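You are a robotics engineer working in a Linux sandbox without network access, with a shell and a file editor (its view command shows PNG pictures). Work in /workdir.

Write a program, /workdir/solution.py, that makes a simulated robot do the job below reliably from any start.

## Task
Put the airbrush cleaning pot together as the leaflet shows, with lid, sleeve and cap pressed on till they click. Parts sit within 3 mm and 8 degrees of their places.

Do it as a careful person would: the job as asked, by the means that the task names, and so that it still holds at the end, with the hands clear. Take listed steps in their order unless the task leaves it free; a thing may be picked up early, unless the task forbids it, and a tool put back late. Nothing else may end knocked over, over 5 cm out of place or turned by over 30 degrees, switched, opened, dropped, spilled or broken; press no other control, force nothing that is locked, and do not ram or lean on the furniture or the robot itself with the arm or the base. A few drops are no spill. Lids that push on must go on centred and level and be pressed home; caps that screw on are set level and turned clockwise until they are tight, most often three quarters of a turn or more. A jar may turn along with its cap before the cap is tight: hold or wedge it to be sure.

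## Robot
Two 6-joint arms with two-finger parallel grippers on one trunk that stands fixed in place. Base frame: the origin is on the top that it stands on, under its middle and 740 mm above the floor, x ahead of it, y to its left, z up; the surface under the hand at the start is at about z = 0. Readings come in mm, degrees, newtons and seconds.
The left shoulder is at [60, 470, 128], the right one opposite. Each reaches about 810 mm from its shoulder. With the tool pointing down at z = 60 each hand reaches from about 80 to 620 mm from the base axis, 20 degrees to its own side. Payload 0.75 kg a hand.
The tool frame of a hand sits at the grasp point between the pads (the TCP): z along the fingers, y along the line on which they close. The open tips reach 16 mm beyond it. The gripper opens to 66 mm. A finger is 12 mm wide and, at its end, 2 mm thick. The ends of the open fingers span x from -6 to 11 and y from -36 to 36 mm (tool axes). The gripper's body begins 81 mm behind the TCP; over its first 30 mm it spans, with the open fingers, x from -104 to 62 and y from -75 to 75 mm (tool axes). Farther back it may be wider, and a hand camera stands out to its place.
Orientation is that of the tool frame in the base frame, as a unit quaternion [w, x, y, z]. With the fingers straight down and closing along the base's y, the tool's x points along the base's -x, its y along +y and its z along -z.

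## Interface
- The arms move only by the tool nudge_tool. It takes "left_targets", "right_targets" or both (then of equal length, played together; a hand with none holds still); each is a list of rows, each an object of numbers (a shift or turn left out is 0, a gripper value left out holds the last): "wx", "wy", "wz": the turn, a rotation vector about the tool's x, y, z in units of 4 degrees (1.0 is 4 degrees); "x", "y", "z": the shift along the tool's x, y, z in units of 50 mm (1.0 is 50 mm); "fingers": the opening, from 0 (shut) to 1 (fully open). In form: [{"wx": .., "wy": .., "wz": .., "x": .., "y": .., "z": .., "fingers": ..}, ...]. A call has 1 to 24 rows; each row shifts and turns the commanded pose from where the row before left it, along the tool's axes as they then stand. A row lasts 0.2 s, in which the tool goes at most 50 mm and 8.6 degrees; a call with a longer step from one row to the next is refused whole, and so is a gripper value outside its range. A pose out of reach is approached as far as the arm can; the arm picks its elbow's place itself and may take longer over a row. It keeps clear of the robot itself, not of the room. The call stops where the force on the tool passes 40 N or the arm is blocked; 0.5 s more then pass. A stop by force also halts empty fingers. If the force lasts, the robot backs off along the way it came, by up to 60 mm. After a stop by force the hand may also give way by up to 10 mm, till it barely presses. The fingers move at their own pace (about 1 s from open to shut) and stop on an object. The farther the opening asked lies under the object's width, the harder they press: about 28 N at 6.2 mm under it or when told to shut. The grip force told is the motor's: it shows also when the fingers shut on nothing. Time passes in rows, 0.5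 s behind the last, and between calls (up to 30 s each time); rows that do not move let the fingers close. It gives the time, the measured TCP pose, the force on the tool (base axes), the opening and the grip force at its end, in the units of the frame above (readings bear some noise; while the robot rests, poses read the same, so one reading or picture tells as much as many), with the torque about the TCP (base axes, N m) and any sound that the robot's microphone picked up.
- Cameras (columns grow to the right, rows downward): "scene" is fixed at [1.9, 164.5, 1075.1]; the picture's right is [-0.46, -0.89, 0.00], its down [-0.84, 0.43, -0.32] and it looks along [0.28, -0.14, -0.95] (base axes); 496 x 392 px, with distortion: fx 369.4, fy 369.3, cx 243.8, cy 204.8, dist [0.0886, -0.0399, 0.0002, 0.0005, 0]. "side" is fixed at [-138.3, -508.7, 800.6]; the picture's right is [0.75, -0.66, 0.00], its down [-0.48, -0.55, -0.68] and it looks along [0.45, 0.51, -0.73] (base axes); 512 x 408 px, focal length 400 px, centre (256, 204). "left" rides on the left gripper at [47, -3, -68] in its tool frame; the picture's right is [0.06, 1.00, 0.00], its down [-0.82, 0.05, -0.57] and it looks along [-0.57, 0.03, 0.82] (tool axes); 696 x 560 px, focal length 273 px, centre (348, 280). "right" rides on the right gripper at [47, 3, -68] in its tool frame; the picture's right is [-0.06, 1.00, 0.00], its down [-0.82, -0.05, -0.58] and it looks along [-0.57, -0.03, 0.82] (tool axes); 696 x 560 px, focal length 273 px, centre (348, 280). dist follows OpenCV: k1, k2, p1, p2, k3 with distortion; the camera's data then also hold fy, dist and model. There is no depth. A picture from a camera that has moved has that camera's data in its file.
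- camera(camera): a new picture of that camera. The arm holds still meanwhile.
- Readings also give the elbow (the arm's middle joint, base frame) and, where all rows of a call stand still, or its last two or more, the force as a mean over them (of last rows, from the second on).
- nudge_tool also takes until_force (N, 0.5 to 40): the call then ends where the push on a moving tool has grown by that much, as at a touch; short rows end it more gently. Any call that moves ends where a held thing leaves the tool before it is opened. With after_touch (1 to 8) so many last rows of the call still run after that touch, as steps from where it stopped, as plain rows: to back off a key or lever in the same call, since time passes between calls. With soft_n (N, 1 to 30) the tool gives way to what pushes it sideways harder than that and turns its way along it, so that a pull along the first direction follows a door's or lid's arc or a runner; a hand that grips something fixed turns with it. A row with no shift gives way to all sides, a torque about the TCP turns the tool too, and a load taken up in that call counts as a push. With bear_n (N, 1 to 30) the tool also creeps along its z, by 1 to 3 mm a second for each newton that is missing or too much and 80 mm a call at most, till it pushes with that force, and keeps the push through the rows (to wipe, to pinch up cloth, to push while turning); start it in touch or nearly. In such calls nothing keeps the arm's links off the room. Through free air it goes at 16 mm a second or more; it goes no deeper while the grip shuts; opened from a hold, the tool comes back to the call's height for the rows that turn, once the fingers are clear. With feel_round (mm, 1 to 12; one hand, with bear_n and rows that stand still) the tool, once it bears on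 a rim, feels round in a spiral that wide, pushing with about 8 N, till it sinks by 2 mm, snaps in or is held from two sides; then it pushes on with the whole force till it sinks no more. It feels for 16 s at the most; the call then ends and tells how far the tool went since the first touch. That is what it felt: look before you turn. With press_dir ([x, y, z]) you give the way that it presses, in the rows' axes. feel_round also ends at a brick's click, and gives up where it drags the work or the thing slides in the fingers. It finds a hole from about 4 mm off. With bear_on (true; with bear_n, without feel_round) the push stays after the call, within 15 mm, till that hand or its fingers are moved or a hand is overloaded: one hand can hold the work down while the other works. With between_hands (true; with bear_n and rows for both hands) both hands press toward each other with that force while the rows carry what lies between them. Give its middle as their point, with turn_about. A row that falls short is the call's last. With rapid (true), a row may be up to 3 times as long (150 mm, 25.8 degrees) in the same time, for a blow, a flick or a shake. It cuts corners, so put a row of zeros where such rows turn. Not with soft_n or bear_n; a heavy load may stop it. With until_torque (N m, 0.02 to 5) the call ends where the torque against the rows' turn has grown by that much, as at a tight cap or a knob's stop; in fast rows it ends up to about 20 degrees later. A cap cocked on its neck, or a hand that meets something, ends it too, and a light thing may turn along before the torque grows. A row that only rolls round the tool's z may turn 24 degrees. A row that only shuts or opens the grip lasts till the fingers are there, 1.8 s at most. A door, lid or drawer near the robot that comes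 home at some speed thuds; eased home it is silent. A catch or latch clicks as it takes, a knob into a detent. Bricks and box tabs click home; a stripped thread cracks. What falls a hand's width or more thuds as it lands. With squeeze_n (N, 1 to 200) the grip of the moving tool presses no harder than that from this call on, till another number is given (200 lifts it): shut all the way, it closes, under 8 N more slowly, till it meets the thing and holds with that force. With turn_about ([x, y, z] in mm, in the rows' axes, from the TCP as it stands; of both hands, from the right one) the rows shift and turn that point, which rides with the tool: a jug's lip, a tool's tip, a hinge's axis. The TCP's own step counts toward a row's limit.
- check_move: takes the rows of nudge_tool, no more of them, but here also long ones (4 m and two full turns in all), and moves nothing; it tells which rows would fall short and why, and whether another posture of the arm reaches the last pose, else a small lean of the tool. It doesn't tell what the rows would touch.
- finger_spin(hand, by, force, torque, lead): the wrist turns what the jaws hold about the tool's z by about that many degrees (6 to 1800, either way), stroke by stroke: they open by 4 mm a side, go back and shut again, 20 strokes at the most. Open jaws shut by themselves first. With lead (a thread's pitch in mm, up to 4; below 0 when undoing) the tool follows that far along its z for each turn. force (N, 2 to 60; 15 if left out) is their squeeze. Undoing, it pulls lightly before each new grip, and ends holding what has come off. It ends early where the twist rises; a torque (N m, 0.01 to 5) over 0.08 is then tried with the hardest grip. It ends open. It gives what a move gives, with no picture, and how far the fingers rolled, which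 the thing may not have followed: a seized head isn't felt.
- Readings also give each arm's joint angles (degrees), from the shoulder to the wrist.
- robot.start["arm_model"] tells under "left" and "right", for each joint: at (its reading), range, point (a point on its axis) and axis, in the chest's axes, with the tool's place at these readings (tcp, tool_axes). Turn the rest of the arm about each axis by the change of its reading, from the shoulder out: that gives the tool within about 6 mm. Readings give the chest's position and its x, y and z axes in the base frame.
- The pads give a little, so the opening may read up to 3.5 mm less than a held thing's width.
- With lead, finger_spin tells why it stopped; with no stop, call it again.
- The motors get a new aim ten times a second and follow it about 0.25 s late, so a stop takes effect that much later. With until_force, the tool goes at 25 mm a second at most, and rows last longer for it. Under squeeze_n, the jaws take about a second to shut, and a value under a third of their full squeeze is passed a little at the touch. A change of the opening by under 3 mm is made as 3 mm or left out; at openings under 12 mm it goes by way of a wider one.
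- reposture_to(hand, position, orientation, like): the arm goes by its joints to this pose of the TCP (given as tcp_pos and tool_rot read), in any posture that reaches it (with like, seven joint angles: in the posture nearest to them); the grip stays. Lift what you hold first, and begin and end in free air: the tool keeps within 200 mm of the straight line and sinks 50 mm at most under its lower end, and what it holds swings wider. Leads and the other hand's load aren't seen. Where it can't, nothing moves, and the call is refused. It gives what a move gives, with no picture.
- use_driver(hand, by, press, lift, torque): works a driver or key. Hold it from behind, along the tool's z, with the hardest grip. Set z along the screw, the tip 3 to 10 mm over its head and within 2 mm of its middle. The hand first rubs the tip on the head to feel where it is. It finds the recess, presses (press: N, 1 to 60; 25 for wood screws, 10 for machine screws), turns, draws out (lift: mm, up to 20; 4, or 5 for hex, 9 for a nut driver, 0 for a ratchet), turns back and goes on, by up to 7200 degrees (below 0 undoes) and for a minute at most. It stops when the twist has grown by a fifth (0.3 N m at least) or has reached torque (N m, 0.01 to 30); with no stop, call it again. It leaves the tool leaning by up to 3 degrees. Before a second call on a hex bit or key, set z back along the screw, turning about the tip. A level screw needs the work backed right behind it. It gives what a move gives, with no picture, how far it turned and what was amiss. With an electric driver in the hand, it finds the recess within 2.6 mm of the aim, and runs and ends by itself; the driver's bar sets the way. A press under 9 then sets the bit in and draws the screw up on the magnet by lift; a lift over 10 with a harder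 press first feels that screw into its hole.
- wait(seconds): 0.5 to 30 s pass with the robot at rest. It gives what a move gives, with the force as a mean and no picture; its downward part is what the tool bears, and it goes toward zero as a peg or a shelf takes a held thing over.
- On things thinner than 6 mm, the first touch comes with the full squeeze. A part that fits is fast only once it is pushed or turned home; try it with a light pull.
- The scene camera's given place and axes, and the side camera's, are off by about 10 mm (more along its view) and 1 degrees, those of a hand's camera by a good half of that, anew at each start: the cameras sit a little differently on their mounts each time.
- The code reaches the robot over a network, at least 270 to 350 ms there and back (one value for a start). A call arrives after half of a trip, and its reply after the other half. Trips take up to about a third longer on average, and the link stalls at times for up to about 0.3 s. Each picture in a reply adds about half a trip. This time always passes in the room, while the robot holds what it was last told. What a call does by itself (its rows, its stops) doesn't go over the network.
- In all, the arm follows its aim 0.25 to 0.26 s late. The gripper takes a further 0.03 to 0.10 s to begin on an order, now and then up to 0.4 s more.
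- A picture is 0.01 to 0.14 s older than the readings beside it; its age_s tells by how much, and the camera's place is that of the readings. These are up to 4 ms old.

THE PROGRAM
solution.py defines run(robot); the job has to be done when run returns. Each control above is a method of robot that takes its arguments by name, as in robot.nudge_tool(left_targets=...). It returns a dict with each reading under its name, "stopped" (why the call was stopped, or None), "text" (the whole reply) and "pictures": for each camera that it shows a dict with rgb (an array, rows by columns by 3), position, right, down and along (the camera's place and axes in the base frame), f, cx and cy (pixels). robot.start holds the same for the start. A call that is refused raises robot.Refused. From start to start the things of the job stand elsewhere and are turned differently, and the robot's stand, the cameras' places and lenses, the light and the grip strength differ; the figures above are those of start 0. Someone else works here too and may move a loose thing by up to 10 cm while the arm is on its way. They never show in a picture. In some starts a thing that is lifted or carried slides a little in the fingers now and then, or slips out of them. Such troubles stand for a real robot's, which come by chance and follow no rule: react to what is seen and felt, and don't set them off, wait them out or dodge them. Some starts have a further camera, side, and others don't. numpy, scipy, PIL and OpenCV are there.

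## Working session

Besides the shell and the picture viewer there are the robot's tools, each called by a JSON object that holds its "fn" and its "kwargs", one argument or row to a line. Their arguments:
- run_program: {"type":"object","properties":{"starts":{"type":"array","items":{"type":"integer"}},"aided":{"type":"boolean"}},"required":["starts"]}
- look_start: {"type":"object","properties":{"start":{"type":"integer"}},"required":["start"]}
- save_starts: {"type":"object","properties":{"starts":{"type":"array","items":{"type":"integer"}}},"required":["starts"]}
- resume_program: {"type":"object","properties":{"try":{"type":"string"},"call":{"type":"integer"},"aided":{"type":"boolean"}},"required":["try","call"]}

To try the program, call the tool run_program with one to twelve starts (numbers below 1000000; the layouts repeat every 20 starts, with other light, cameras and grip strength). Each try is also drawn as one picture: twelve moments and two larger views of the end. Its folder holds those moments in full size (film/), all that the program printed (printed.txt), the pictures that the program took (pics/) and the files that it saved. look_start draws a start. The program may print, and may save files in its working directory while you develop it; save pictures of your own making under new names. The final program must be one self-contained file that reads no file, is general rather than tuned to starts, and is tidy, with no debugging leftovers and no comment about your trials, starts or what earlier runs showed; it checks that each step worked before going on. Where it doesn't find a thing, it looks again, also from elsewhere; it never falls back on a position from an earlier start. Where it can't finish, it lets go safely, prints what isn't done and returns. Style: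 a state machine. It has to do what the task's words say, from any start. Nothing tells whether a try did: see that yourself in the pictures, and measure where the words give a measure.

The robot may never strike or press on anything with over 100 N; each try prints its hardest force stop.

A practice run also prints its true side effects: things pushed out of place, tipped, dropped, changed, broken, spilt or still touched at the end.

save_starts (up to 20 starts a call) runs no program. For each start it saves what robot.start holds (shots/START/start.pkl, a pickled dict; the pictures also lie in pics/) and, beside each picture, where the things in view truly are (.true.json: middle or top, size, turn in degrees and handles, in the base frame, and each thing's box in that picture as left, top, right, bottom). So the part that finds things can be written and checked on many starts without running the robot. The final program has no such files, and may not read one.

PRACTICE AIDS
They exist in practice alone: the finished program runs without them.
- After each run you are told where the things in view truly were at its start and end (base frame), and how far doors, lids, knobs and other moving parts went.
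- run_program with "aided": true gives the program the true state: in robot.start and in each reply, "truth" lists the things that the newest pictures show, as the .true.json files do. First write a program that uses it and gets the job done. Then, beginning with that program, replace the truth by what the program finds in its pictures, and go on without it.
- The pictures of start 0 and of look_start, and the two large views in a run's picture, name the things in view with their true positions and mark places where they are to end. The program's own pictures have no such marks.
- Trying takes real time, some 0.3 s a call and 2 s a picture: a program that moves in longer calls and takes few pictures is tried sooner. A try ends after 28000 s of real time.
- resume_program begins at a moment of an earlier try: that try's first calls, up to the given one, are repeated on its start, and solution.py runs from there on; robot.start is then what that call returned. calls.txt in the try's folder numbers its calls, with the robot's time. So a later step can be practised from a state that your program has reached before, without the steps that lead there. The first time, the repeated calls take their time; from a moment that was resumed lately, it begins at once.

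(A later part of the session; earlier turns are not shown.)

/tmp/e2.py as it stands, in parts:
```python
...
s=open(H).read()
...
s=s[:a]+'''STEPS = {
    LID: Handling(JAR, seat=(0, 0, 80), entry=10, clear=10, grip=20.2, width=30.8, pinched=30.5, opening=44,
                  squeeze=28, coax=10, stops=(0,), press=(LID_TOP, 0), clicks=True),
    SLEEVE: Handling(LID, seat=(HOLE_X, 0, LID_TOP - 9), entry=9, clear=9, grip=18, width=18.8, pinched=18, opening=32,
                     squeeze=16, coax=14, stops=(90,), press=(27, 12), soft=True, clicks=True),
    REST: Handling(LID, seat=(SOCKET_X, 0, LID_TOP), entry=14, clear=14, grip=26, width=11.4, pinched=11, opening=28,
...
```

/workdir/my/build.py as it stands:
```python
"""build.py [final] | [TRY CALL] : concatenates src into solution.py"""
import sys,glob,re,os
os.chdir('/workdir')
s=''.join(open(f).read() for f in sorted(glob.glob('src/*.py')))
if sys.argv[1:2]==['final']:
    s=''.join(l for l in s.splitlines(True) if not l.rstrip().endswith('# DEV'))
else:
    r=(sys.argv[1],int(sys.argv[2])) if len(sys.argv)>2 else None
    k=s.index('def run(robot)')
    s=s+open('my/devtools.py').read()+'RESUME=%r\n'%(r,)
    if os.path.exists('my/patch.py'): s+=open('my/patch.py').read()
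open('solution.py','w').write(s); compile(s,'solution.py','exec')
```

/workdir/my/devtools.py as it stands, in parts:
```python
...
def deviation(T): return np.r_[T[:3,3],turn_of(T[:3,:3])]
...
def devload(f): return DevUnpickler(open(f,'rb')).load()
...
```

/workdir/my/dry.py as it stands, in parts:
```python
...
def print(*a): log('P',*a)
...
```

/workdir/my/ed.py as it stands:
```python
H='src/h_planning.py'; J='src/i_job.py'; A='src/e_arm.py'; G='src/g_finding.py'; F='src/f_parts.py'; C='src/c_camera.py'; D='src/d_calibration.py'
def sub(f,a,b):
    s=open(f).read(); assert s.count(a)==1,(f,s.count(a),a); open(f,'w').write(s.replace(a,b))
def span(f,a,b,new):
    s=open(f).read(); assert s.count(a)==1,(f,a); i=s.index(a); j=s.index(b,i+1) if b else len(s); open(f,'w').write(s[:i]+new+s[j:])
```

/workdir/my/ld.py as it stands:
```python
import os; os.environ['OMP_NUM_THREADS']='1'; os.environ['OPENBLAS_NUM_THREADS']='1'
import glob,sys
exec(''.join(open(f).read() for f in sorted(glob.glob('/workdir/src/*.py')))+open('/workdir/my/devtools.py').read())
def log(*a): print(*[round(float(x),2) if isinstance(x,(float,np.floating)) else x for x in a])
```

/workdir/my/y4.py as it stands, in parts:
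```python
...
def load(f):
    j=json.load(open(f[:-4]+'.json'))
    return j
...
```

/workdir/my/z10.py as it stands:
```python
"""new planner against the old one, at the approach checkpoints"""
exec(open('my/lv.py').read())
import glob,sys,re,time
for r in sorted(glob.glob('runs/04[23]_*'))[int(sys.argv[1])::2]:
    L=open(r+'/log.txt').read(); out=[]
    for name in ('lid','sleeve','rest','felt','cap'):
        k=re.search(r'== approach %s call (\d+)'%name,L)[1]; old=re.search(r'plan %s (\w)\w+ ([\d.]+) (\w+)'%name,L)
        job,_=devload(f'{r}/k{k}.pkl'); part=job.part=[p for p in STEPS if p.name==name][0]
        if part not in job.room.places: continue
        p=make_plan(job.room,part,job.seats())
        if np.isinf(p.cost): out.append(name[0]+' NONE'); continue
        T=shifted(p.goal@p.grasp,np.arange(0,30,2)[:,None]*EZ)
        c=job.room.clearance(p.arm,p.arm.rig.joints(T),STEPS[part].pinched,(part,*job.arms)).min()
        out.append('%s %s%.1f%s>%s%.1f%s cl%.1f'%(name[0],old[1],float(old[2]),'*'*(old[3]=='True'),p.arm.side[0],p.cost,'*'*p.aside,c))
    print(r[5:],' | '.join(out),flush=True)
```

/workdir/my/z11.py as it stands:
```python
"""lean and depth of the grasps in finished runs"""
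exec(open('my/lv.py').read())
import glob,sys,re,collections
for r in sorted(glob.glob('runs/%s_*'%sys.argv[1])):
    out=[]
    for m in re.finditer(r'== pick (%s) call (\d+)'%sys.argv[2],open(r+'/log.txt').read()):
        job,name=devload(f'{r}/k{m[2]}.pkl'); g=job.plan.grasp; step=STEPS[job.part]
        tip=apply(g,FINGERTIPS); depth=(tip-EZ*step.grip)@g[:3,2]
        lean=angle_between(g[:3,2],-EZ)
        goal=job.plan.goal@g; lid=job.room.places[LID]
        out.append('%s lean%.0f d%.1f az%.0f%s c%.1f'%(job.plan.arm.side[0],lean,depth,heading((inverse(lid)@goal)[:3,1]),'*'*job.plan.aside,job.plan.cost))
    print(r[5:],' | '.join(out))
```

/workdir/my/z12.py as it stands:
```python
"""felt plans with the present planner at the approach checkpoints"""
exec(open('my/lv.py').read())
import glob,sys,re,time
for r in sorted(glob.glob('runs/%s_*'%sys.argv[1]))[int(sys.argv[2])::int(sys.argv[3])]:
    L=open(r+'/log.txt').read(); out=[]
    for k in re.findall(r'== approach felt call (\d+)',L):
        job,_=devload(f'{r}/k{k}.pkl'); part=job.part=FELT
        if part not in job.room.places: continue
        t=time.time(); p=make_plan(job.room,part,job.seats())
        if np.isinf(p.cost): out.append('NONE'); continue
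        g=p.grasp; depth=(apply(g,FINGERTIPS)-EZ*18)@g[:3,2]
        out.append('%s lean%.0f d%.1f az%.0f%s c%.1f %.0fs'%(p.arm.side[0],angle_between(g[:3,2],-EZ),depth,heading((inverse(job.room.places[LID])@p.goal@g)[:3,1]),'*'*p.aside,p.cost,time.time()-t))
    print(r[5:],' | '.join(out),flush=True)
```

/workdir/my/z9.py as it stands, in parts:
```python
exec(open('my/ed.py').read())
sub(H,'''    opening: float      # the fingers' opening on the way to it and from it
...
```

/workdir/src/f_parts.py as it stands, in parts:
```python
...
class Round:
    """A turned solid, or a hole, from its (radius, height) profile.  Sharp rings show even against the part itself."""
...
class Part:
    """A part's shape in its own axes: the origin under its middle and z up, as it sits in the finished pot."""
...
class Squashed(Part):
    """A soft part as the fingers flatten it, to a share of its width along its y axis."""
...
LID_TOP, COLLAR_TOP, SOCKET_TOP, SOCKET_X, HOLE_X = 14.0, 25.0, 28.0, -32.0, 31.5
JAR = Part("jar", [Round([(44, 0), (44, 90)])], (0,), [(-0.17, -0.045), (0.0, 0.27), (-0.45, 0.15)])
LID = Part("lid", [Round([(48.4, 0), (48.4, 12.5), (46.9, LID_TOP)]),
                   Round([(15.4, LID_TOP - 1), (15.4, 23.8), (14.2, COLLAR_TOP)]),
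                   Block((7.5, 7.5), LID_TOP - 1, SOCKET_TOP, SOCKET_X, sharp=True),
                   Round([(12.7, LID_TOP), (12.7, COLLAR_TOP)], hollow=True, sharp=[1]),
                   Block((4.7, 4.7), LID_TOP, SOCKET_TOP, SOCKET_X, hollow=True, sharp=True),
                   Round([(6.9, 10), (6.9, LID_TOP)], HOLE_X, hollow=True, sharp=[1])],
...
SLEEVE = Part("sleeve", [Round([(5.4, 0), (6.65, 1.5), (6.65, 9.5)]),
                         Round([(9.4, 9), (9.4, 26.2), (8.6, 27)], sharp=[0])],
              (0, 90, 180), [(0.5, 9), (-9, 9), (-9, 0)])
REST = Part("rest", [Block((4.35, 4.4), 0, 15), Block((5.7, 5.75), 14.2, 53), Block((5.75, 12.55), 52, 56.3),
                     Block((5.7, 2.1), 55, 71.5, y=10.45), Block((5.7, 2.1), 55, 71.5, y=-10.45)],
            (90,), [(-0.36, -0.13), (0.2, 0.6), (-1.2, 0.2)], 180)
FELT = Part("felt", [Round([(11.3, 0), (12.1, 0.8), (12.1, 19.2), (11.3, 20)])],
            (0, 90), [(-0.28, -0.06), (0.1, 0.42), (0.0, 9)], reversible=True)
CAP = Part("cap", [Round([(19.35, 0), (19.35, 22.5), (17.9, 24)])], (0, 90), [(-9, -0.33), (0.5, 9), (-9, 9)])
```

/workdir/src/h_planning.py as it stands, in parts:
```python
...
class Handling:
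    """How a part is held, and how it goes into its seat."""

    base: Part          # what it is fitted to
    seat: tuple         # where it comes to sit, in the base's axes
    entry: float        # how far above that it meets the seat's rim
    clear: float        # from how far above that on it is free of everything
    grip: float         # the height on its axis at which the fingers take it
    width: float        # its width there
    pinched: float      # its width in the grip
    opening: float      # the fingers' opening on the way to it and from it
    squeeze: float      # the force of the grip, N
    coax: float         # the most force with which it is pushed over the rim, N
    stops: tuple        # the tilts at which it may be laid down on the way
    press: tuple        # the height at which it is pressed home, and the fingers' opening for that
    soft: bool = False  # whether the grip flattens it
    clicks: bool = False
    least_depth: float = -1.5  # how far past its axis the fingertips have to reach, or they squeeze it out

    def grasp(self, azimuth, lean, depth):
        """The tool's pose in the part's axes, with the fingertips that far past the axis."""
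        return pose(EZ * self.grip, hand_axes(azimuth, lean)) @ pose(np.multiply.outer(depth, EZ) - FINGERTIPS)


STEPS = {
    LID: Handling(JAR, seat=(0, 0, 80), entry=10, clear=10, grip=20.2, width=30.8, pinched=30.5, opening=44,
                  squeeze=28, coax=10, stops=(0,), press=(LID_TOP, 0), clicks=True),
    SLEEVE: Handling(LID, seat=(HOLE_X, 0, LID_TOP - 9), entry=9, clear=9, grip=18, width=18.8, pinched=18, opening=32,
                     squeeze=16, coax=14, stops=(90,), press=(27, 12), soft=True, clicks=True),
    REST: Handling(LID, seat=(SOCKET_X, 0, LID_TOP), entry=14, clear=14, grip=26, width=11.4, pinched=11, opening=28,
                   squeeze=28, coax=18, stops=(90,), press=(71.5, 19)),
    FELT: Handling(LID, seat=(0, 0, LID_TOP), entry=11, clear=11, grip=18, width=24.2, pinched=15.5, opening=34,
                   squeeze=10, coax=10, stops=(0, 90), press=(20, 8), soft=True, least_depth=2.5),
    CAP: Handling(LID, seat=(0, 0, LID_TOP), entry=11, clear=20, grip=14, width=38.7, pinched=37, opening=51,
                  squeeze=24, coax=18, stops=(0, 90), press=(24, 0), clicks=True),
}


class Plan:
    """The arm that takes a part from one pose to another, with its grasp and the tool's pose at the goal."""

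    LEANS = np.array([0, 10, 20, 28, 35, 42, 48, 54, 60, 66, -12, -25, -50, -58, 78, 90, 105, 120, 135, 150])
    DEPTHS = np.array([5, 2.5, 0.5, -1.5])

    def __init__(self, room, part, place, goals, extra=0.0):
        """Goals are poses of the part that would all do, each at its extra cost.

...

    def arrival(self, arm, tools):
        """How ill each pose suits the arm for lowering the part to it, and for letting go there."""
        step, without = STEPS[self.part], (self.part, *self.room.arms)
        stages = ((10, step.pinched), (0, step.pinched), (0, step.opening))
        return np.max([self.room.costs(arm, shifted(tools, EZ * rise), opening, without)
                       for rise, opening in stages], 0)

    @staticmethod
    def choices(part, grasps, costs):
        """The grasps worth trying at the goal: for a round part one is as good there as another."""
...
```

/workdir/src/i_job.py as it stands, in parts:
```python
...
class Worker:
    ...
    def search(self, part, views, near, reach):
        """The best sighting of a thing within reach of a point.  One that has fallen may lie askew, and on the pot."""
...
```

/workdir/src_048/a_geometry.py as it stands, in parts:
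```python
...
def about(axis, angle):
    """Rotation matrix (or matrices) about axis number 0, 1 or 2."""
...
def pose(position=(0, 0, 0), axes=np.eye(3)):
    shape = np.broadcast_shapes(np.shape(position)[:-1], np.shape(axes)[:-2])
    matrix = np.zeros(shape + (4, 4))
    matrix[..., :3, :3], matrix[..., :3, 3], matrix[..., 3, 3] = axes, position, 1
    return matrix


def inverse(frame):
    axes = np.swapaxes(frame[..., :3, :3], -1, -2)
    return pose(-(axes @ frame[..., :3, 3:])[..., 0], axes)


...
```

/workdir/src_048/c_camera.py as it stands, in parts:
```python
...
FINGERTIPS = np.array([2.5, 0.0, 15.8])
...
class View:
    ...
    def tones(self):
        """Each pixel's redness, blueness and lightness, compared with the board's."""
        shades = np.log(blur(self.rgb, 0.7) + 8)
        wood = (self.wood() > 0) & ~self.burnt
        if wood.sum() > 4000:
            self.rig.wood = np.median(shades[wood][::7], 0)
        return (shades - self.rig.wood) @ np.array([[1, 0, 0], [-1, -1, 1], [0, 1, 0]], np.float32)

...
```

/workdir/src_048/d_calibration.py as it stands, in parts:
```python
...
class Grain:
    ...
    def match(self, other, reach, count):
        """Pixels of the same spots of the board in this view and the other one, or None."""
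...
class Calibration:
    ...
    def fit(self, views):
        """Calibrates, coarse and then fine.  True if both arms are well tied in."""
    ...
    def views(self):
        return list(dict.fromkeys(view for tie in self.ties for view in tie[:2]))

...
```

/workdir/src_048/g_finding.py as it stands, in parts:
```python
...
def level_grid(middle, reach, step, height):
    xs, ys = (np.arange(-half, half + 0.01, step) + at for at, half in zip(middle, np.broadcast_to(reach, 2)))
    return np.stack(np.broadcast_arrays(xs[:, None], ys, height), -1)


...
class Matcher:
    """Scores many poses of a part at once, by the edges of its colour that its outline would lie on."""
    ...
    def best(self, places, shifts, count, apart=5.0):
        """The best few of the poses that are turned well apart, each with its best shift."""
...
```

View /workdir/pics/g1.png

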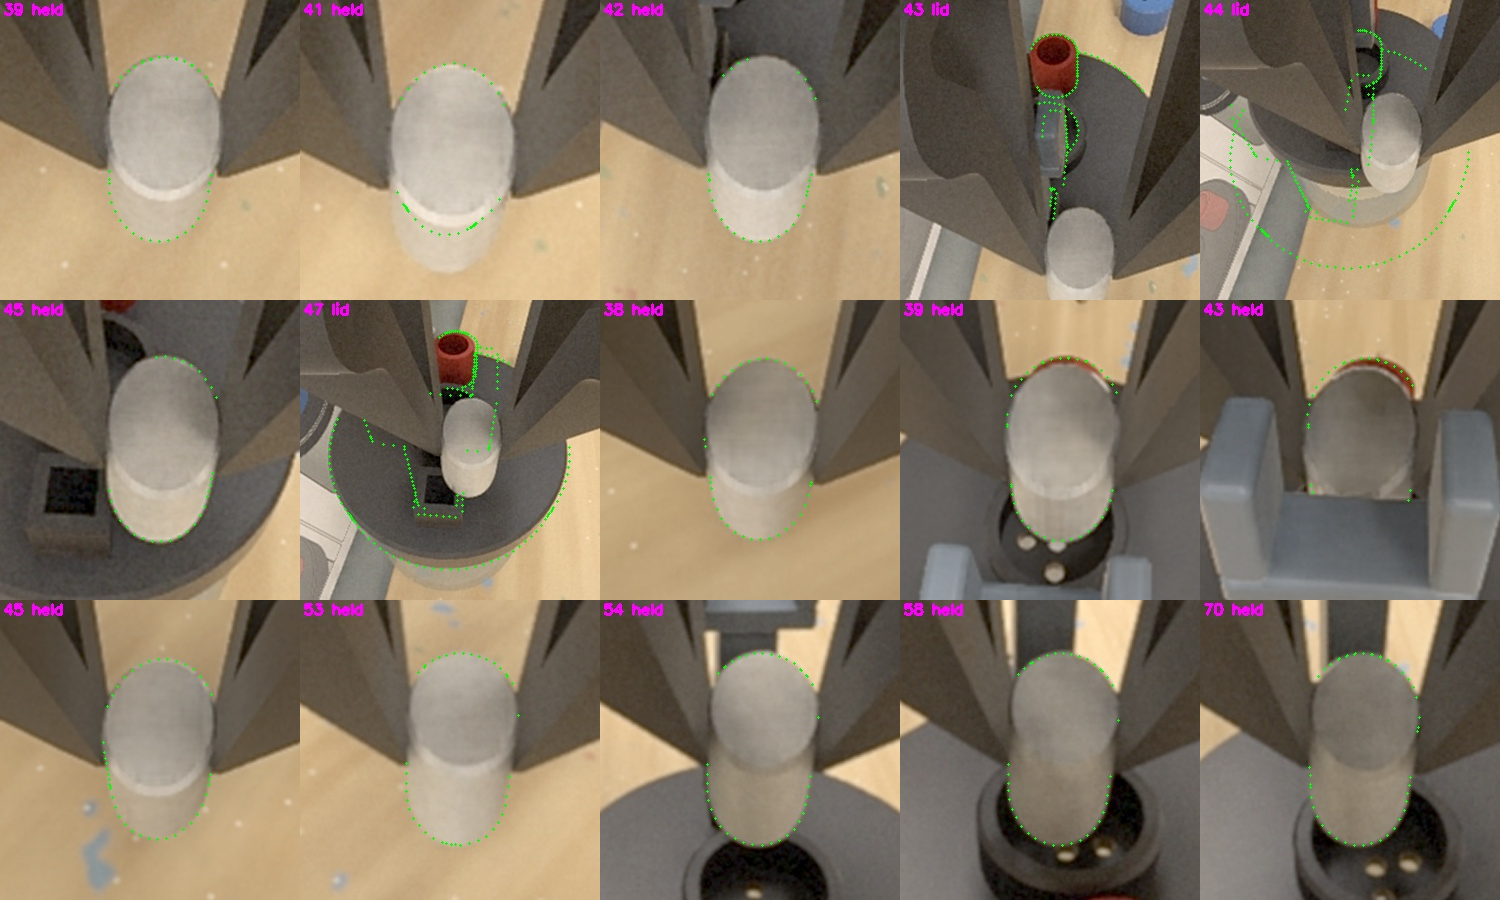

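```bash
cd /workdir; cat > my/z14.py <<'E'
"""in-hand fit of the felt from the nominal grasp: variants on saved views"""
exec(open('my/lv.py').read())
import glob,sys,re,collections
log=lambda *a:None
prof=[(11.3, 0), (12.1, 0.8), (12.1, 19.2), (11.3, 20)]
V={'plain':FELT,'s2':Part('felt',[Round(prof,sharp=[2])],(0,90),FELT.tones.T)}
out=[]
for r in sorted(glob.glob('runs/04[0-3789]_*'))[int(sys.argv[1])::2]:
    L=open(r+'/log.txt').read().splitlines()
    for i,l in enumerate(L):
        m=re.match(r' +(\d+) held felt',l)
        if not m or re.match(r' +(\d+) held felt',L[i-1]): continue
        k=next(re.search(r'call (\d+)',x)[1] for x in L[i:] if x.startswith('=='))
        st=next(x.split()[1] for x in L[i::-1] if x.startswith('=='))
        job,_=devload(f'{r}/k{k}.pkl'); d=devload('%s/v%03d.pkl'%(r,int(m[1]))); views=d['views']
        if re.match(r' +(\d+) held felt',L[i+1]): views=views+devload('%s/v%03d.pkl'%(r,int(m[1])+1))['views']
        tool=views[0].tool; prior=inverse(job.grasp0); row=dict(r=r[5:],n=int(m[1]),st=st,was=deviation(job.grasp0@inverse(tool)@d['place']))
        for n,p in V.items():
            shape=Squashed(p,d['part'].scale[1]); spread=(1.5,.3,1.5,1,4,3)
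            fits=[fit(shape,prior,views,spread,d['others'],tool,5)]
            if fits[0][1]<.8:
                pivots = pose(FINGERTIPS, about(1, np.arange(-24, 25, 3))) @ pose(-FINGERTIPS)
                shifts = level_grid((0, 0), 9, 1.0, 0).reshape(-1, 3)[:, [0, 2, 1]] @ tool[:3, :3].T
                for place in Matcher(shape, views, d['others']).best(tool @ pivots @ prior, shifts, 3, 2):
                    fits.append(fit(shape, inverse(tool) @ place, views, spread, d['others'], tool, 4))
            row[n]=[(s,deviation(job.grasp0@h)) for h,s in fits]
        out.append(row)
pickle.dump(out,open('/tmp/z14_%s.pkl'%sys.argv[1],'wb'))
E
for i in 0 1; do python my/z14.py $i & done; wait
cat > my/z15.py <<'E'
import pickle,numpy as np
R=pickle.load(open('/tmp/z14_0.pkl','rb'))+pickle.load(open('/tmp/z14_1.pkl','rb')); R.sort(key=lambda r:(r['r'],r['n']))
print(len(R))
for n in ('plain','s2'):
    f=np.array([r[n][0][0] for r in R]); D=np.array([r[n][0][1] for r in R])
    print(n,'first share q',np.quantile(f,[.02,.1,.5]).round(2),'wide',(f<.8).sum(),'sd',D.std(0).round(2),'mean',D.mean(0).round(2))
for r in R:
    b={n:max(r[n],key=lambda x:x[0]) for n in ('plain','s2')}
    if any(abs(x[1][4])>6 or abs(x[1][:3]).max()>3 for x in b.values()):
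        print(r['r'],r['n'],r['st'],*['| %s %.2f t%.0f -> %.2f t%.0f x%.1f z%.1f'%(n,r[n][0][0],r[n][0][1][4],x[0],x[1][4],x[1][0],x[1][2]) for n,x in b.items()])
E
python my/z15.py
```

```text
312
plain first share q [0.76 0.83 0.92] wide 15 sd [0.83 0.1  0.68 0.33 1.   0.81] mean [ 0.02 -0.01  0.24 -0.02  0.44  0.07]
s2 first share q [0.73 0.77 0.87] wide 62 sd [0.91 0.11 0.73 0.34 2.39 0.88] mean [-0.13 -0.    0.26  0.    1.29  0.05]
040_start44 48 insert | plain 0.92 t-5 -> 0.92 t-5 x2.2 z1.0 | s2 0.81 t-6 -> 0.81 t-6 x2.4 z0.9
040_start52 41 insert | plain 0.87 t-2 -> 0.87 t-2 x0.2 z-2.6 | s2 0.78 t-1 -> 0.80 t-7 x0.8 z-2.3
040_start57 37 pick | plain 0.75 t1 -> 0.90 t18 x0.1 z-2.0 | s2 0.69 t-1 -> 0.70 t10 x3.7 z-4.8
040_start57 38 carry | plain 0.73 t1 -> 0.79 t7 x-0.6 z1.2 | s2 0.80 t4 -> 0.85 t4 x0.4 z0.7
040_start59 39 carry | plain 0.79 t-0 -> 0.96 t9 x-1.4 z-3.9 | s2 0.82 t4 -> 0.82 t4 x-1.5 z-2.6
040_start59 43 insert | plain 0.89 t1 -> 0.89 t1 x-0.8 z-3.1 | s2 0.90 t4 -> 0.90 t4 x-1.2 z-3.2
041_start70 36 pick | plain 0.79 t0 -> 0.81 t8 x-3.0 z1.4 | s2 0.76 t4 -> 0.80 t5 x-2.0 z0.8
041_start70 49 insert | plain 0.95 t-4 -> 0.95 t-4 x0.5 z0.5 | s2 0.79 t-4 -> 0.90 t-10 x1.2 z0.7
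041_start70 53 insert | plain 0.94 t-4 -> 0.94 t-4 x0.9 z0.7 | s2 0.76 t-3 -> 0.85 t-9 x1.7 z0.7
042_start81 36 pick | plain 0.78 t0 -> 0.80 t-8 x0.8 z0.4 | s2 0.83 t4 -> 0.83 t4 x-0.9 z0.5
043_start5106 37 pick | plain 0.93 t-2 -> 0.93 t-2 x3.5 z1.0 | s2 0.75 t-4 -> 0.76 t-15 x2.4 z7.1
043_start5106 38 carry | plain 0.94 t-1 -> 0.94 t-1 x3.1 z1.5 | s2 0.29 t-3 -> 0.98 t5 x3.2 z-0.1
043_start5106 42 insert | plain 0.96 t1 -> 0.96 t1 x3.4 z0.7 | s2 0.85 t0 -> 0.85 t0 x3.4 z0.7
047_start70 53 pick | plain 0.74 t0 -> 0.82 t10 x-1.0 z0.4 | s2 0.79 t4 -> 0.80 t4 x0.7 z-0.7
047_start74 42 carry | plain 0.92 t0 -> 0.92 t0 x-1.6 z-3.6 | s2 0.88 t5 -> 0.88 t5 x-1.9 z-3.8
047_start74 46 insert | plain 0.95 t1 -> 0.95 t1 x-1.4 z-4.1 | s2 0.95 t5 -> 0.95 t5 x-1.6 z-4.2
048_start66 59 carry | plain 0.93 t3 -> 0.93 t3 x-0.3 z0.8 | s2 0.77 t4 -> 0.92 t2 x-3.4 z2.1
049_start19 43 carry | plain 0.91 t0 -> 0.91 t0 x-1.3 z0.7 | s2 0.80 t-1 -> 0.88 t5 x-3.0 z1.9
049_start2 42 pick | plain 0.99 t1 -> 0.99 t1 x0.7 z0.5 | s2 0.92 t6 -> 0.92 t6 x-0.0 z0.6
049_start3 39 pick | plain 0.78 t-1 -> 0.81 t14 x-0.4 z-2.6 | s2 0.84 t-0 -> 0.84 t-0 x0.2 z-0.2
049_start3 41 pick | plain 0.68 t1 -> 0.76 t-19 x8.3 z-4.3 | s2 0.78 t-1 -> 0.95 t-21 x9.8 z-4.7
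049_start3 54 carry | plain 0.56 t-1 -> 0.62 t22 x-3.1 z2.1 | s2 0.47 t-4 -> 0.82 t4 x-1.1 z3.1
049_start30 39 carry | plain 0.75 t2 -> 0.92 t14 x-1.6 z1.5 | s2 0.90 t0 -> 0.90 t0 x-0.2 z0.5
```

```bash
cd /workdir; for r in runs/04[789]_*; do echo $r $(awk '/^== insert cap/{f=1} /^== /&&!/insert cap/{f=0} f&&/^way/{print}' $r/log.txt); done | sed 's/runs.//' > /tmp/w.txt; python my/z11.py '04[789]' cap > /tmp/c.txt; join <(sort /tmp/c.txt) <(sort /tmp/w.txt) | cut -c1-130
sed -i 's/^V=.*/V={"plain":FELT,"s2":FELT}/; s/np.arange(-24, 25, 3)/np.arange(-24, 25, 3) if n=="plain" else np.zeros(1)/' my/z14.py; for i in 0 1; do python my/z14.py $i & done; wait; python my/z15.py
```

```text
047_start44 r lean10 d5.0 az-100 c0.9 way [1.96 3.16 3.35 3.34]
047_start5207 r lean10 d5.0 az-100 c0.9 way [1.99 3.08 3.08 3.08]
047_start5409 r lean0 d5.0 az-90 c0.8 way [2.29 3.49 4.06 6.4 ]
047_start5510 r lean20 d5.0 az-120 c1.3 way [1.85 2.93 3.03 4.26]
047_start63 r lean20 d5.0 az-120 c1.4 way [2.08 2.12 3.27 5.1 ]
047_start70 r lean20 d5.0 az-120 c1.3 way [1.87 3.05 3.24 5.32]
047_start74 r lean0 d5.0 az-90 c0.8 way [1.84 3.03 4.38 5.7 ]
047_start79 r lean0 d5.0 az-90 c0.8 way [2.08 3.03 5.13 5.45]
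047_start80 l lean10 d5.0 az90 c1.2 way [2.18 3.36 3.81 6.22]
047_start8209 r lean0 d5.0 az-90 c0.8 way [2.23 3.44 4.07 6.35]
047_start83 r lean20 d5.0 az-120 c1.4 way [2.35 2.46 3.57 4.5 ]
047_start84 r lean10 d5.0 az-100 c0.9 way [2.05 3.15 3.13 3.46]
048_start10 r lean20 d5.0 az-120 c1.3 way [1.86 3.04 3.03 5.11]
048_start30 r lean20 d5.0 az-120 c1.7 way [1.69 2.25 2.89 4.99]
048_start44 r lean10 d5.0 az-100 c0.9 way [1.97 1.96 3.14 4.12]
048_start5207 r lean10 d5.0 az-100 c0.9 way [2. 3.2 3.21 3.57]
048_start5510 r lean20 d5.0 az-120 c1.3 way [1.9 2.67 3.21 4.8 ]
048_start63 r lean20 d5.0 az-120 c1.4 way [1.96 2.7 3.24 4.64] way [1.95 2.62 3.2 4.85]
048_start66 r lean10 d5.0 az-100 c1.0 way [2.32 3.25 3.26 3.26]
048_start70 r lean20 d5.0 az-120 c1.3 way [1.98 2.75 3.39 4.94] way [1.97 2.88 3.4 4.57]
048_start72 r lean20 d5.0 az-120 c1.3 way [2.03 3.23 3.48 5.49]
048_start77 r lean20 d5.0 az-120 c1.4 way [2. 3.21 3.34 4.39]
048_start79 r lean0 d5.0 az-90 c0.8 way [1.86 3.06 4.72 5.96]
048_start8209 r lean0 d5.0 az-90 c0.8 way [1.82 3.02 5.11 5.92]
049_start14 r lean0 d5.0 az-90 c0.8 way [2.29 3.18 3.48 5.57]
049_start16 r lean10 d5.0 az-100 c1.2 way [1.94 3.12 3.14 3.15]
049_start18 r lean20 d5.0 az-120 c1.3 way [2.26 3.13 3.61 5.23]
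049_start19 r lean0 d5.0 az-90 c0.8 way [2.26 3.47 4.06 6.38]
049_start2 l lean20 d5.0 az90 c1.6 way [2.28 3.48 3.55 5.92]
049_start3 r lean10 d5.0 az-100 c1.1 way [2.25 3.28 3.47 3.51]
049_start30 r lean20 d5.0 az-110 c1.3 way [1.71 2.91 3.77 5.77]
049_start44 r lean10 d5.0 az-100 c1.0 way [1.92 2.77 3.02 3.03]
049_start66 r lean10 d5.0 az-100 c1.0 way [2.31 3.01 3.2 3.2 ]
049_start72 r lean0 d2.5 az-90 c3.1 way [2.7 3.24 5.34 6.14]
049_start8 r lean20 d5.0 az-120 c1.4 way [1.83 2.31 3.29 5.37]
049_start9 r lean0 d5.0 az-90 c0.8 way [2.08 3.28 4.33 6.2 ]
312
plain first share q [0.76 0.83 0.92] wide 15 sd [0.83 0.1  0.68 0.33 1.   0.81] mean [ 0.02 -0.01  0.24 -0.02  0.44  0.07]
s2 first share q [0.76 0.83 0.92] wide 15 sd [0.83 0.1  0.68 0.33 1.   0.81] mean [ 0.02 -0.01  0.24 -0.02  0.44  0.07]
040_start57 37 pick | plain 0.75 t1 -> 0.90 t18 x0.1 z-2.0 | s2 0.75 t1 -> 0.75 t1 x0.7 z0.8
040_start57 38 carry | plain 0.73 t1 -> 0.79 t7 x-0.6 z1.2 | s2 0.73 t1 -> 0.78 t0 x1.6 z0.1
040_start59 39 carry | plain 0.79 t-0 -> 0.96 t9 x-1.4 z-3.9 | s2 0.79 t-0 -> 0.91 t-0 x-0.8 z-3.4
040_start59 43 insert | plain 0.89 t1 -> 0.89 t1 x-0.8 z-3.1 | s2 0.89 t1 -> 0.89 t1 x-0.8 z-3.1
041_start70 36 pick | plain 0.79 t0 -> 0.81 t8 x-3.0 z1.4 | s2 0.79 t0 -> 0.79 t0 x-0.9 z0.3
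042_start81 36 pick | plain 0.78 t0 -> 0.80 t-8 x0.8 z0.4 | s2 0.78 t0 -> 0.78 t0 x-0.1 z0.2
043_start5106 37 pick | plain 0.93 t-2 -> 0.93 t-2 x3.5 z1.0 | s2 0.93 t-2 -> 0.93 t-2 x3.5 z1.0
043_start5106 38 carry | plain 0.94 t-1 -> 0.94 t-1 x3.1 z1.5 | s2 0.94 t-1 -> 0.94 t-1 x3.1 z1.5
043_start5106 42 insert | plain 0.96 t1 -> 0.96 t1 x3.4 z0.7 | s2 0.96 t1 -> 0.96 t1 x3.4 z0.7
047_start70 53 pick | plain 0.74 t0 -> 0.82 t10 x-1.0 z0.4 | s2 0.74 t0 -> 0.75 t0 x0.9 z-0.4
047_start74 42 carry | plain 0.92 t0 -> 0.92 t0 x-1.6 z-3.6 | s2 0.92 t0 -> 0.92 t0 x-1.6 z-3.6
047_start74 46 insert | plain 0.95 t1 -> 0.95 t1 x-1.4 z-4.1 | s2 0.95 t1 -> 0.95 t1 x-1.4 z-4.1
049_start3 39 pick | plain 0.78 t-1 -> 0.81 t14 x-0.4 z-2.6 | s2 0.78 t-1 -> 0.78 t-1 x0.2 z-0.2
049_start3 41 pick | plain 0.68 t1 -> 0.76 t-19 x8.3 z-4.3 | s2 0.68 t1 -> 0.71 t2 x0.2 z-0.6
049_start3 54 carry | plain 0.56 t-1 -> 0.62 t22 x-3.1 z2.1 | s2 0.56 t-1 -> 0.68 t1 x0.2 z2.5
049_start30 39 carry | plain 0.75 t2 -> 0.92 t14 x-1.6 z1.5 | s2 0.75 t2 -> 0.77 t2 x-0.8 z2.1
```

```bash
cd /workdir; cat > /tmp/e4.py <<'E'
exec(open('my/ed.py').read())
s=open(H).read()
a=s.index("STEPS = {\n"); b=s.index("class Plan:")
s=s[:a]+'''STEPS = {
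    LID: Handling(JAR, seat=(0, 0, 80), entry=10, clear=10, grip=20.2, width=30.8, opening=44,
                  squeeze=28, coax=10, stops=(0,), press=(LID_TOP, 0), clicks=True),
    SLEEVE: Handling(LID, seat=(HOLE_X, 0, LID_TOP - 9), entry=9, clear=9, grip=18, width=18.8, opening=32,
                     squeeze=16, coax=14, stops=(90,), press=(27, 12), soft=True, clicks=True),
    REST: Handling(LID, seat=(SOCKET_X, 0, LID_TOP), entry=14, clear=14, grip=26, width=11.4, opening=28,
                   squeeze=28, coax=18, stops=(90,), press=(71.5, 19)),
    FELT: Handling(LID, seat=(0, 0, LID_TOP), entry=11, clear=11, grip=18, width=24.2, opening=34,
                   squeeze=10, coax=10, stops=(0, 90), press=(20, 8), soft=True, swing=0, least_depth=2.5),
    CAP: Handling(LID, seat=(0, 0, LID_TOP), entry=11, clear=20, grip=14, width=38.7, opening=51,
                  squeeze=24, coax=18, stops=(0, 90), press=(24, 0), clicks=True),
}


'''+s[b:]
open(H,'w').write(s)
sub(H,"    pinched: float      # its width in the grip\n","")
sub(H,"    least_depth: float = -1.5 ","    swing: float = 24   # how far it may swing round between the fingers\n    least_depth: float = -1.5 ")
span(H,"    def arrival(self","        return np.max([self.room.costs",'''    def arrival(self, arm, tools):
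        """How ill each pose suits the arm for lowering the part to it, and for letting go there.

        With the felt, the fingers count as shut: they come too close together to straddle the rest's fork.
        """
        step, without = STEPS[self.part], (self.part, *self.room.arms)
        held = 0 if self.part is FELT else step.width - 0.5
        stages = ((10, held), (0, held), (0, step.opening))
''')
sub(J,"            pivots = pose(FINGERTIPS, about(1, np.arange(-24, 25, 3))) @ pose(-FINGERTIPS)\n","            swing = STEPS[self.part].swing\n            pivots = pose(FINGERTIPS, about(1, np.arange(-swing, swing + 1, 3))) @ pose(-FINGERTIPS)\n")
E
python /tmp/e4.py; python my/build.py; awk 'length>120 && !/# DEV/' src/*.py; sed -i 's/STEPS\[part\].pinched/16 if part is FELT else STEPS[part].width-.5/' my/z10.py; for i in 0 1; do python my/z10.py $i > /tmp/z10_$i.txt & done; wait; cat /tmp/z10_*.txt | sort
```

```text
042_start73 l r2.2>r2.2 cl5.6 | s r7.7>r7.7 cl1.2 | r l6.9>l6.9 cl7.1 | f r1.3>r1.7 cl2.5 | c r0.6>r0.7 cl2.4
042_start74 l r2.8>r2.8 cl5.0 | s r12.0>r12.0 cl2.6 | r l6.1>l6.1 cl7.1 | f r2.0>r2.0 cl0.0 | c r0.7>r0.8 cl2.4
042_start75 l l6.2>l6.2 cl4.0 | s r5.6>r5.6 cl1.0 | r l6.1>l6.1 cl7.1 | f r1.4>r1.7 cl2.5 | c r0.8>r0.8 cl2.4
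042_start76 l l2.3>l2.4 cl5.6 | s r6.8>r6.8 cl1.4 | r l6.3>l6.3 cl7.1 | f r2.2>r2.2 cl0.0 | c r1.0>r1.1 cl2.4
042_start77 l l5.0>l5.0 cl4.2 | s r8.0>r8.0 cl1.6 | r l6.3>l6.3 cl7.1 | f r2.3>r2.3 cl1.8 | c r1.2>r1.3 cl2.5
042_start78 l l4.2>l4.2 cl4.5 | s r1.4>r1.4 cl2.0 | r l6.4>l6.4 cl7.1 | f r2.3>r2.3 cl1.8 | c r1.3>r1.4 cl2.5
042_start79 l r3.9>r3.9 cl4.5 | s r5.0>r5.0 cl1.0 | r l6.5>l6.5 cl7.1 | f r1.8>r2.0 cl0.0 | c r0.7>r0.7 cl2.4
042_start80 l l2.5>l2.5 cl5.0 | s r5.1>r5.1 cl1.0 | r l6.5>l6.4 cl7.1 | f r1.3>r1.8 cl2.5 | c l1.3>l1.4 cl2.5
042_start81 l l1.5>l1.5 cl6.4 | s r6.0>r6.1 cl1.0 | r l6.5>l6.5 cl7.1 | f r2.2>r2.2 cl1.8 | c l0.8>l0.9 cl2.4
042_start82 l l1.8>l1.8 cl5.6 | s r5.3>r5.3 cl1.0 | r l6.3>l6.3 cl7.1 | f r2.2>r2.2 cl1.8 | c l1.3>l1.4 cl2.5
042_start83 l l3.1>l3.1 cl5.0 | s r5.5>r5.5 cl1.0 | r l6.3>l6.3 cl7.1 | f l2.2>l2.9 cl-1.1 | c r1.2>r1.3 cl2.5
042_start84 l l1.9>l2.0 cl5.7 | s r20.0*>r20.0* cl3.1 | r l6.8>l6.7 cl7.1 | f r1.4>r1.7 cl2.5 | c r0.8>r0.8 cl2.4
043_start5005 l r2.4>r2.4 cl4.9 | s r0.7>r0.7 cl2.7 | r l7.3>l7.3 cl6.8 | f r1.3>r1.7 cl-1.1 | c r0.8>r0.9 cl2.4
043_start5106 l l2.4>l2.4 cl5.6 | s r6.8>r6.8 cl1.4 | r l6.4>l6.4 cl7.1 | f r1.7>r2.1 cl-1.1 | c r0.8>r0.9 cl2.4
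043_start5207 l l1.8>l1.8 cl5.6 | s r5.3>r5.3 cl1.0 | r l9.1>l9.1 cl7.1 | f r1.2>r1.7 cl2.5 | c r0.8>r0.8 cl2.4
043_start5308 l l2.0>l2.0 cl5.7 | s r5.2>r5.2 cl1.0 | r l6.5>l6.5 cl7.1 | f r2.2>r2.2 cl1.8 | c r1.1>r1.2 cl2.4
043_start5409 l l3.4>l3.4 cl4.9 | s r7.4>r7.4 cl4.3 | r l6.1>l6.1 cl7.1 | f r1.5>r2.0 cl0.0 | c r0.6>r0.7 cl2.4
043_start5510 l l2.5>l2.5 cl5.0 | s r0.9>r0.9 cl2.0 | r l6.3>l6.4 cl7.1 | f l3.0>l6.8* cl11.0 | c r1.1>r1.2 cl2.5
043_start5611 l l2.6>l2.6 cl5.0 | s r21.9*>r21.9* cl1.3 | r l6.3>l6.3 cl7.1 | f r1.4>r2.0 cl0.0 | c r0.8>r0.9 cl2.4
043_start5712 l l3.7>l3.7 cl4.6 | s l5.4>l5.4 cl0.5 | r l6.3>l6.3 cl7.1 | f r1.2>r1.7 cl2.5 | c r1.2>r1.3 cl2.4
043_start5813 l r2.2>r2.2 cl5.6 | s r7.7>r7.7 cl1.2 | r l6.9>l6.9 cl7.1 | f r1.2>r1.7 cl2.5 | c r0.6>r0.7 cl2.4
043_start5914 l r2.8>r2.8 cl5.0 | s r11.9>r11.9 cl2.6 | r l6.1>l6.1 cl7.1 | f r2.0>r2.0 cl0.0 | c r0.7>r0.8 cl2.4
043_start6015 l l5.9>l5.9 cl4.1 | s r5.5>r5.6 cl1.0 | r l6.1>l6.1 cl7.1 | f r1.5>r1.7 cl2.5 | c r0.8>r0.9 cl2.4
043_start6116 l l2.4>l2.4 cl5.0 | s r6.8>r6.8 cl1.4 | r l6.3>l6.3 cl7.1 | f r2.2>r2.2 cl0.0 | c r1.0>r1.0 cl2.4
```

```bash
cd /workdir; for i in 0 1; do python my/z12.py '04[789]' $i 2 > /tmp/z12_$i.txt & done; wait; cat /tmp/z12_*.txt | sort | cut -c1-200
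```

```text
047_start44 r lean10 d5.0 az-100 c2.0 0s
047_start5207 r lean10 d2.5 az-100 c1.7 0s
047_start5409 r lean10 d5.0 az-100 c2.0 0s
047_start5510 l lean10 d5.0 az104* c6.8 20s | l lean10 d5.0 az104* c7.0 25s | l lean20 d5.0 az84* c7.6 20s | l lean12 d5.0 az94* c9.6 20s | l lean25 d5.0 az74* c9.9 20s
047_start63 l lean0 d5.0 az80 c3.3 0s
047_start70 l lean0 d5.0 az100 c1.8 0s | l lean20 d2.5 az-140 c3.6 0s
047_start74 r lean10 d5.0 az-100 c2.0 0s
047_start79 r lean10 d5.0 az-100 c2.0 0s
047_start80 r lean10 d5.0 az-100 c2.0 0s
047_start8209 r lean10 d5.0 az-100 c2.0 1s
047_start83 l lean0 d5.0 az100 c3.1 1s
047_start84 r lean10 d2.5 az-100 c1.7 0s
048_start10 l lean10 d5.0 az104* c7.1 18s | r lean20 d2.5 az-130 c2.5 1s
048_start30 l lean0 d5.0 az100 c1.4 0s | l lean0 d5.0 az100 c1.4 0s
048_start44 r lean10 d5.0 az-100 c2.0 0s | r lean48 d2.5 az-90 c8.2 0s | r lean42 d2.5 az-90 c5.1 0s
048_start5207 r lean10 d2.5 az-100 c1.7 0s | r lean10 d2.5 az-100 c1.7 0s
048_start5510 l lean10 d5.0 az109* c6.8 23s | r lean20 d2.5 az-130 c2.3 1s
048_start63 l lean0 d5.0 az80 c3.1 0s | l lean0 d5.0 az80 c3.1 0s
048_start66 r lean0 d5.0 az100 c2.2 0s | r lean50 d2.5 az110 c8.8 0s | r lean50 d2.5 az110 c8.8 0s | r lean50 d2.5 az110 c8.8 0s | r lean50 d2.5 az110 c8.8 0s | r lean50 d2.5 az110 c8.8 0s | r lean48 
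048_start70 r lean28 d2.5 az-130 c3.6 0s
048_start72 r lean10 d5.0 az-100 c2.1 0s | r lean48 d2.5 az-90 c5.8 0s | r lean42 d2.5 az-90 c5.5 0s
048_start77 r lean20 d2.5 az-130 c2.3 0s | r lean20 d2.5 az-130 c2.3 0s
048_start79 r lean10 d5.0 az-100 c2.0 0s | r lean20 d2.5 az-130 c2.3 0s
048_start8209 r lean10 d5.0 az-100 c2.0 1s | r lean10 d5.0 az-100 c2.0 0s
049_start14 r lean28 d2.5 az-120 c4.1 1s | r lean28 d2.5 az-120 c3.9 1s
049_start16 r lean10 d5.0 az-100 c2.2 0s | r lean66 d2.5 az180 c9.4 0s
049_start18 r lean20 d2.5 az-120 c2.2 0s | r lean50 d2.5 az110 c8.9 0s | r lean66 d2.5 az180 c9.0 0s
049_start19 r lean10 d5.0 az-100 c2.0 0s | r lean20 d2.5 az-130 c2.4 0s
049_start2 r lean20 d2.5 az-120 c2.2 0s | r lean20 d2.5 az-120 c2.2 0s | r lean20 d2.5 az-120 c2.3 0s
049_start3 l lean0 d5.0 az100 c3.1 0s | l lean0 d5.0 az100 c3.1 0s | r lean35 d2.5 az-130 c3.6 0s
049_start30 l lean0 d5.0 az100 c1.4 0s | l lean0 d5.0 az100 c1.4 0s | l lean10 d5.0 az-100 c3.1 0s
049_start44 r lean10 d5.0 az-100 c2.0 0s | r lean54 d2.5 az-80 c6.9 0s
049_start66 r lean0 d5.0 az100 c2.2 0s | r lean0 d5.0 az100 c2.2 0s
049_start72 r lean10 d2.5 az-100 c1.7 0s | r lean10 d2.5 az-100 c1.7 0s | r lean54 d2.5 az-80 c6.9 0s
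049_start8 r lean20 d2.5 az-120 c2.2 0s | r lean42 d2.5 az-100 c5.0 0s
049_start9 r lean10 d5.0 az-100 c2.0 0s | r lean10 d5.0 az-100 c2.0 0s
```

```bash
cd /workdir; ls; ls src; md5sum solution.py final_045.py; cat my/z12.py; wc -l src/*
```

```text
final_045.py
my
pics
runs
shots
solution.py
src
src_024
src_027
src_030
src_040
src_041
src_043
src_048
start0
a_geometry.py
b_chain.py
c_camera.py
d_calibration.py
e_arm.py
f_parts.py
g_finding.py
h_planning.py
i_job.py
77d58ce0901910ec920201072b49d25b  solution.py
f34a28110c579b98deb5862227096836  final_045.py
"""felt plans with the present planner at the approach checkpoints"""
exec(open('my/lv.py').read())
import glob,sys,re,time
for r in sorted(glob.glob('runs/%s_*'%sys.argv[1]))[int(sys.argv[2])::int(sys.argv[3])]:
    L=open(r+'/log.txt').read(); out=[]
    for k in re.findall(r'== approach felt call (\d+)',L):
        job,_=devload(f'{r}/k{k}.pkl'); part=job.part=FELT
        if part not in job.room.places: continue
        t=time.time(); p=make_plan(job.room,part,job.seats())
        if np.isinf(p.cost): out.append('NONE'); continue
        g=p.grasp; depth=(apply(g,FINGERTIPS)-EZ*18)@g[:3,2]
        out.append('%s lean%.0f d%.1f az%.0f%s c%.1f %.0fs'%(p.arm.side[0],angle_between(g[:3,2],-EZ),depth,heading((inverse(job.room.places[LID])@p.goal@g)[:3,1]),'*'*p.aside,p.cost,time.time()-t))
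    print(r[5:],' | '.join(out),flush=True)
    96 src/a_geometry.py
    88 src/b_chain.py
   233 src/c_camera.py
   151 src/d_calibration.py
   182 src/e_arm.py
   173 src/f_parts.py
   228 src/g_finding.py
   333 src/h_planning.py
   629 src/i_job.py
  2113 total
```

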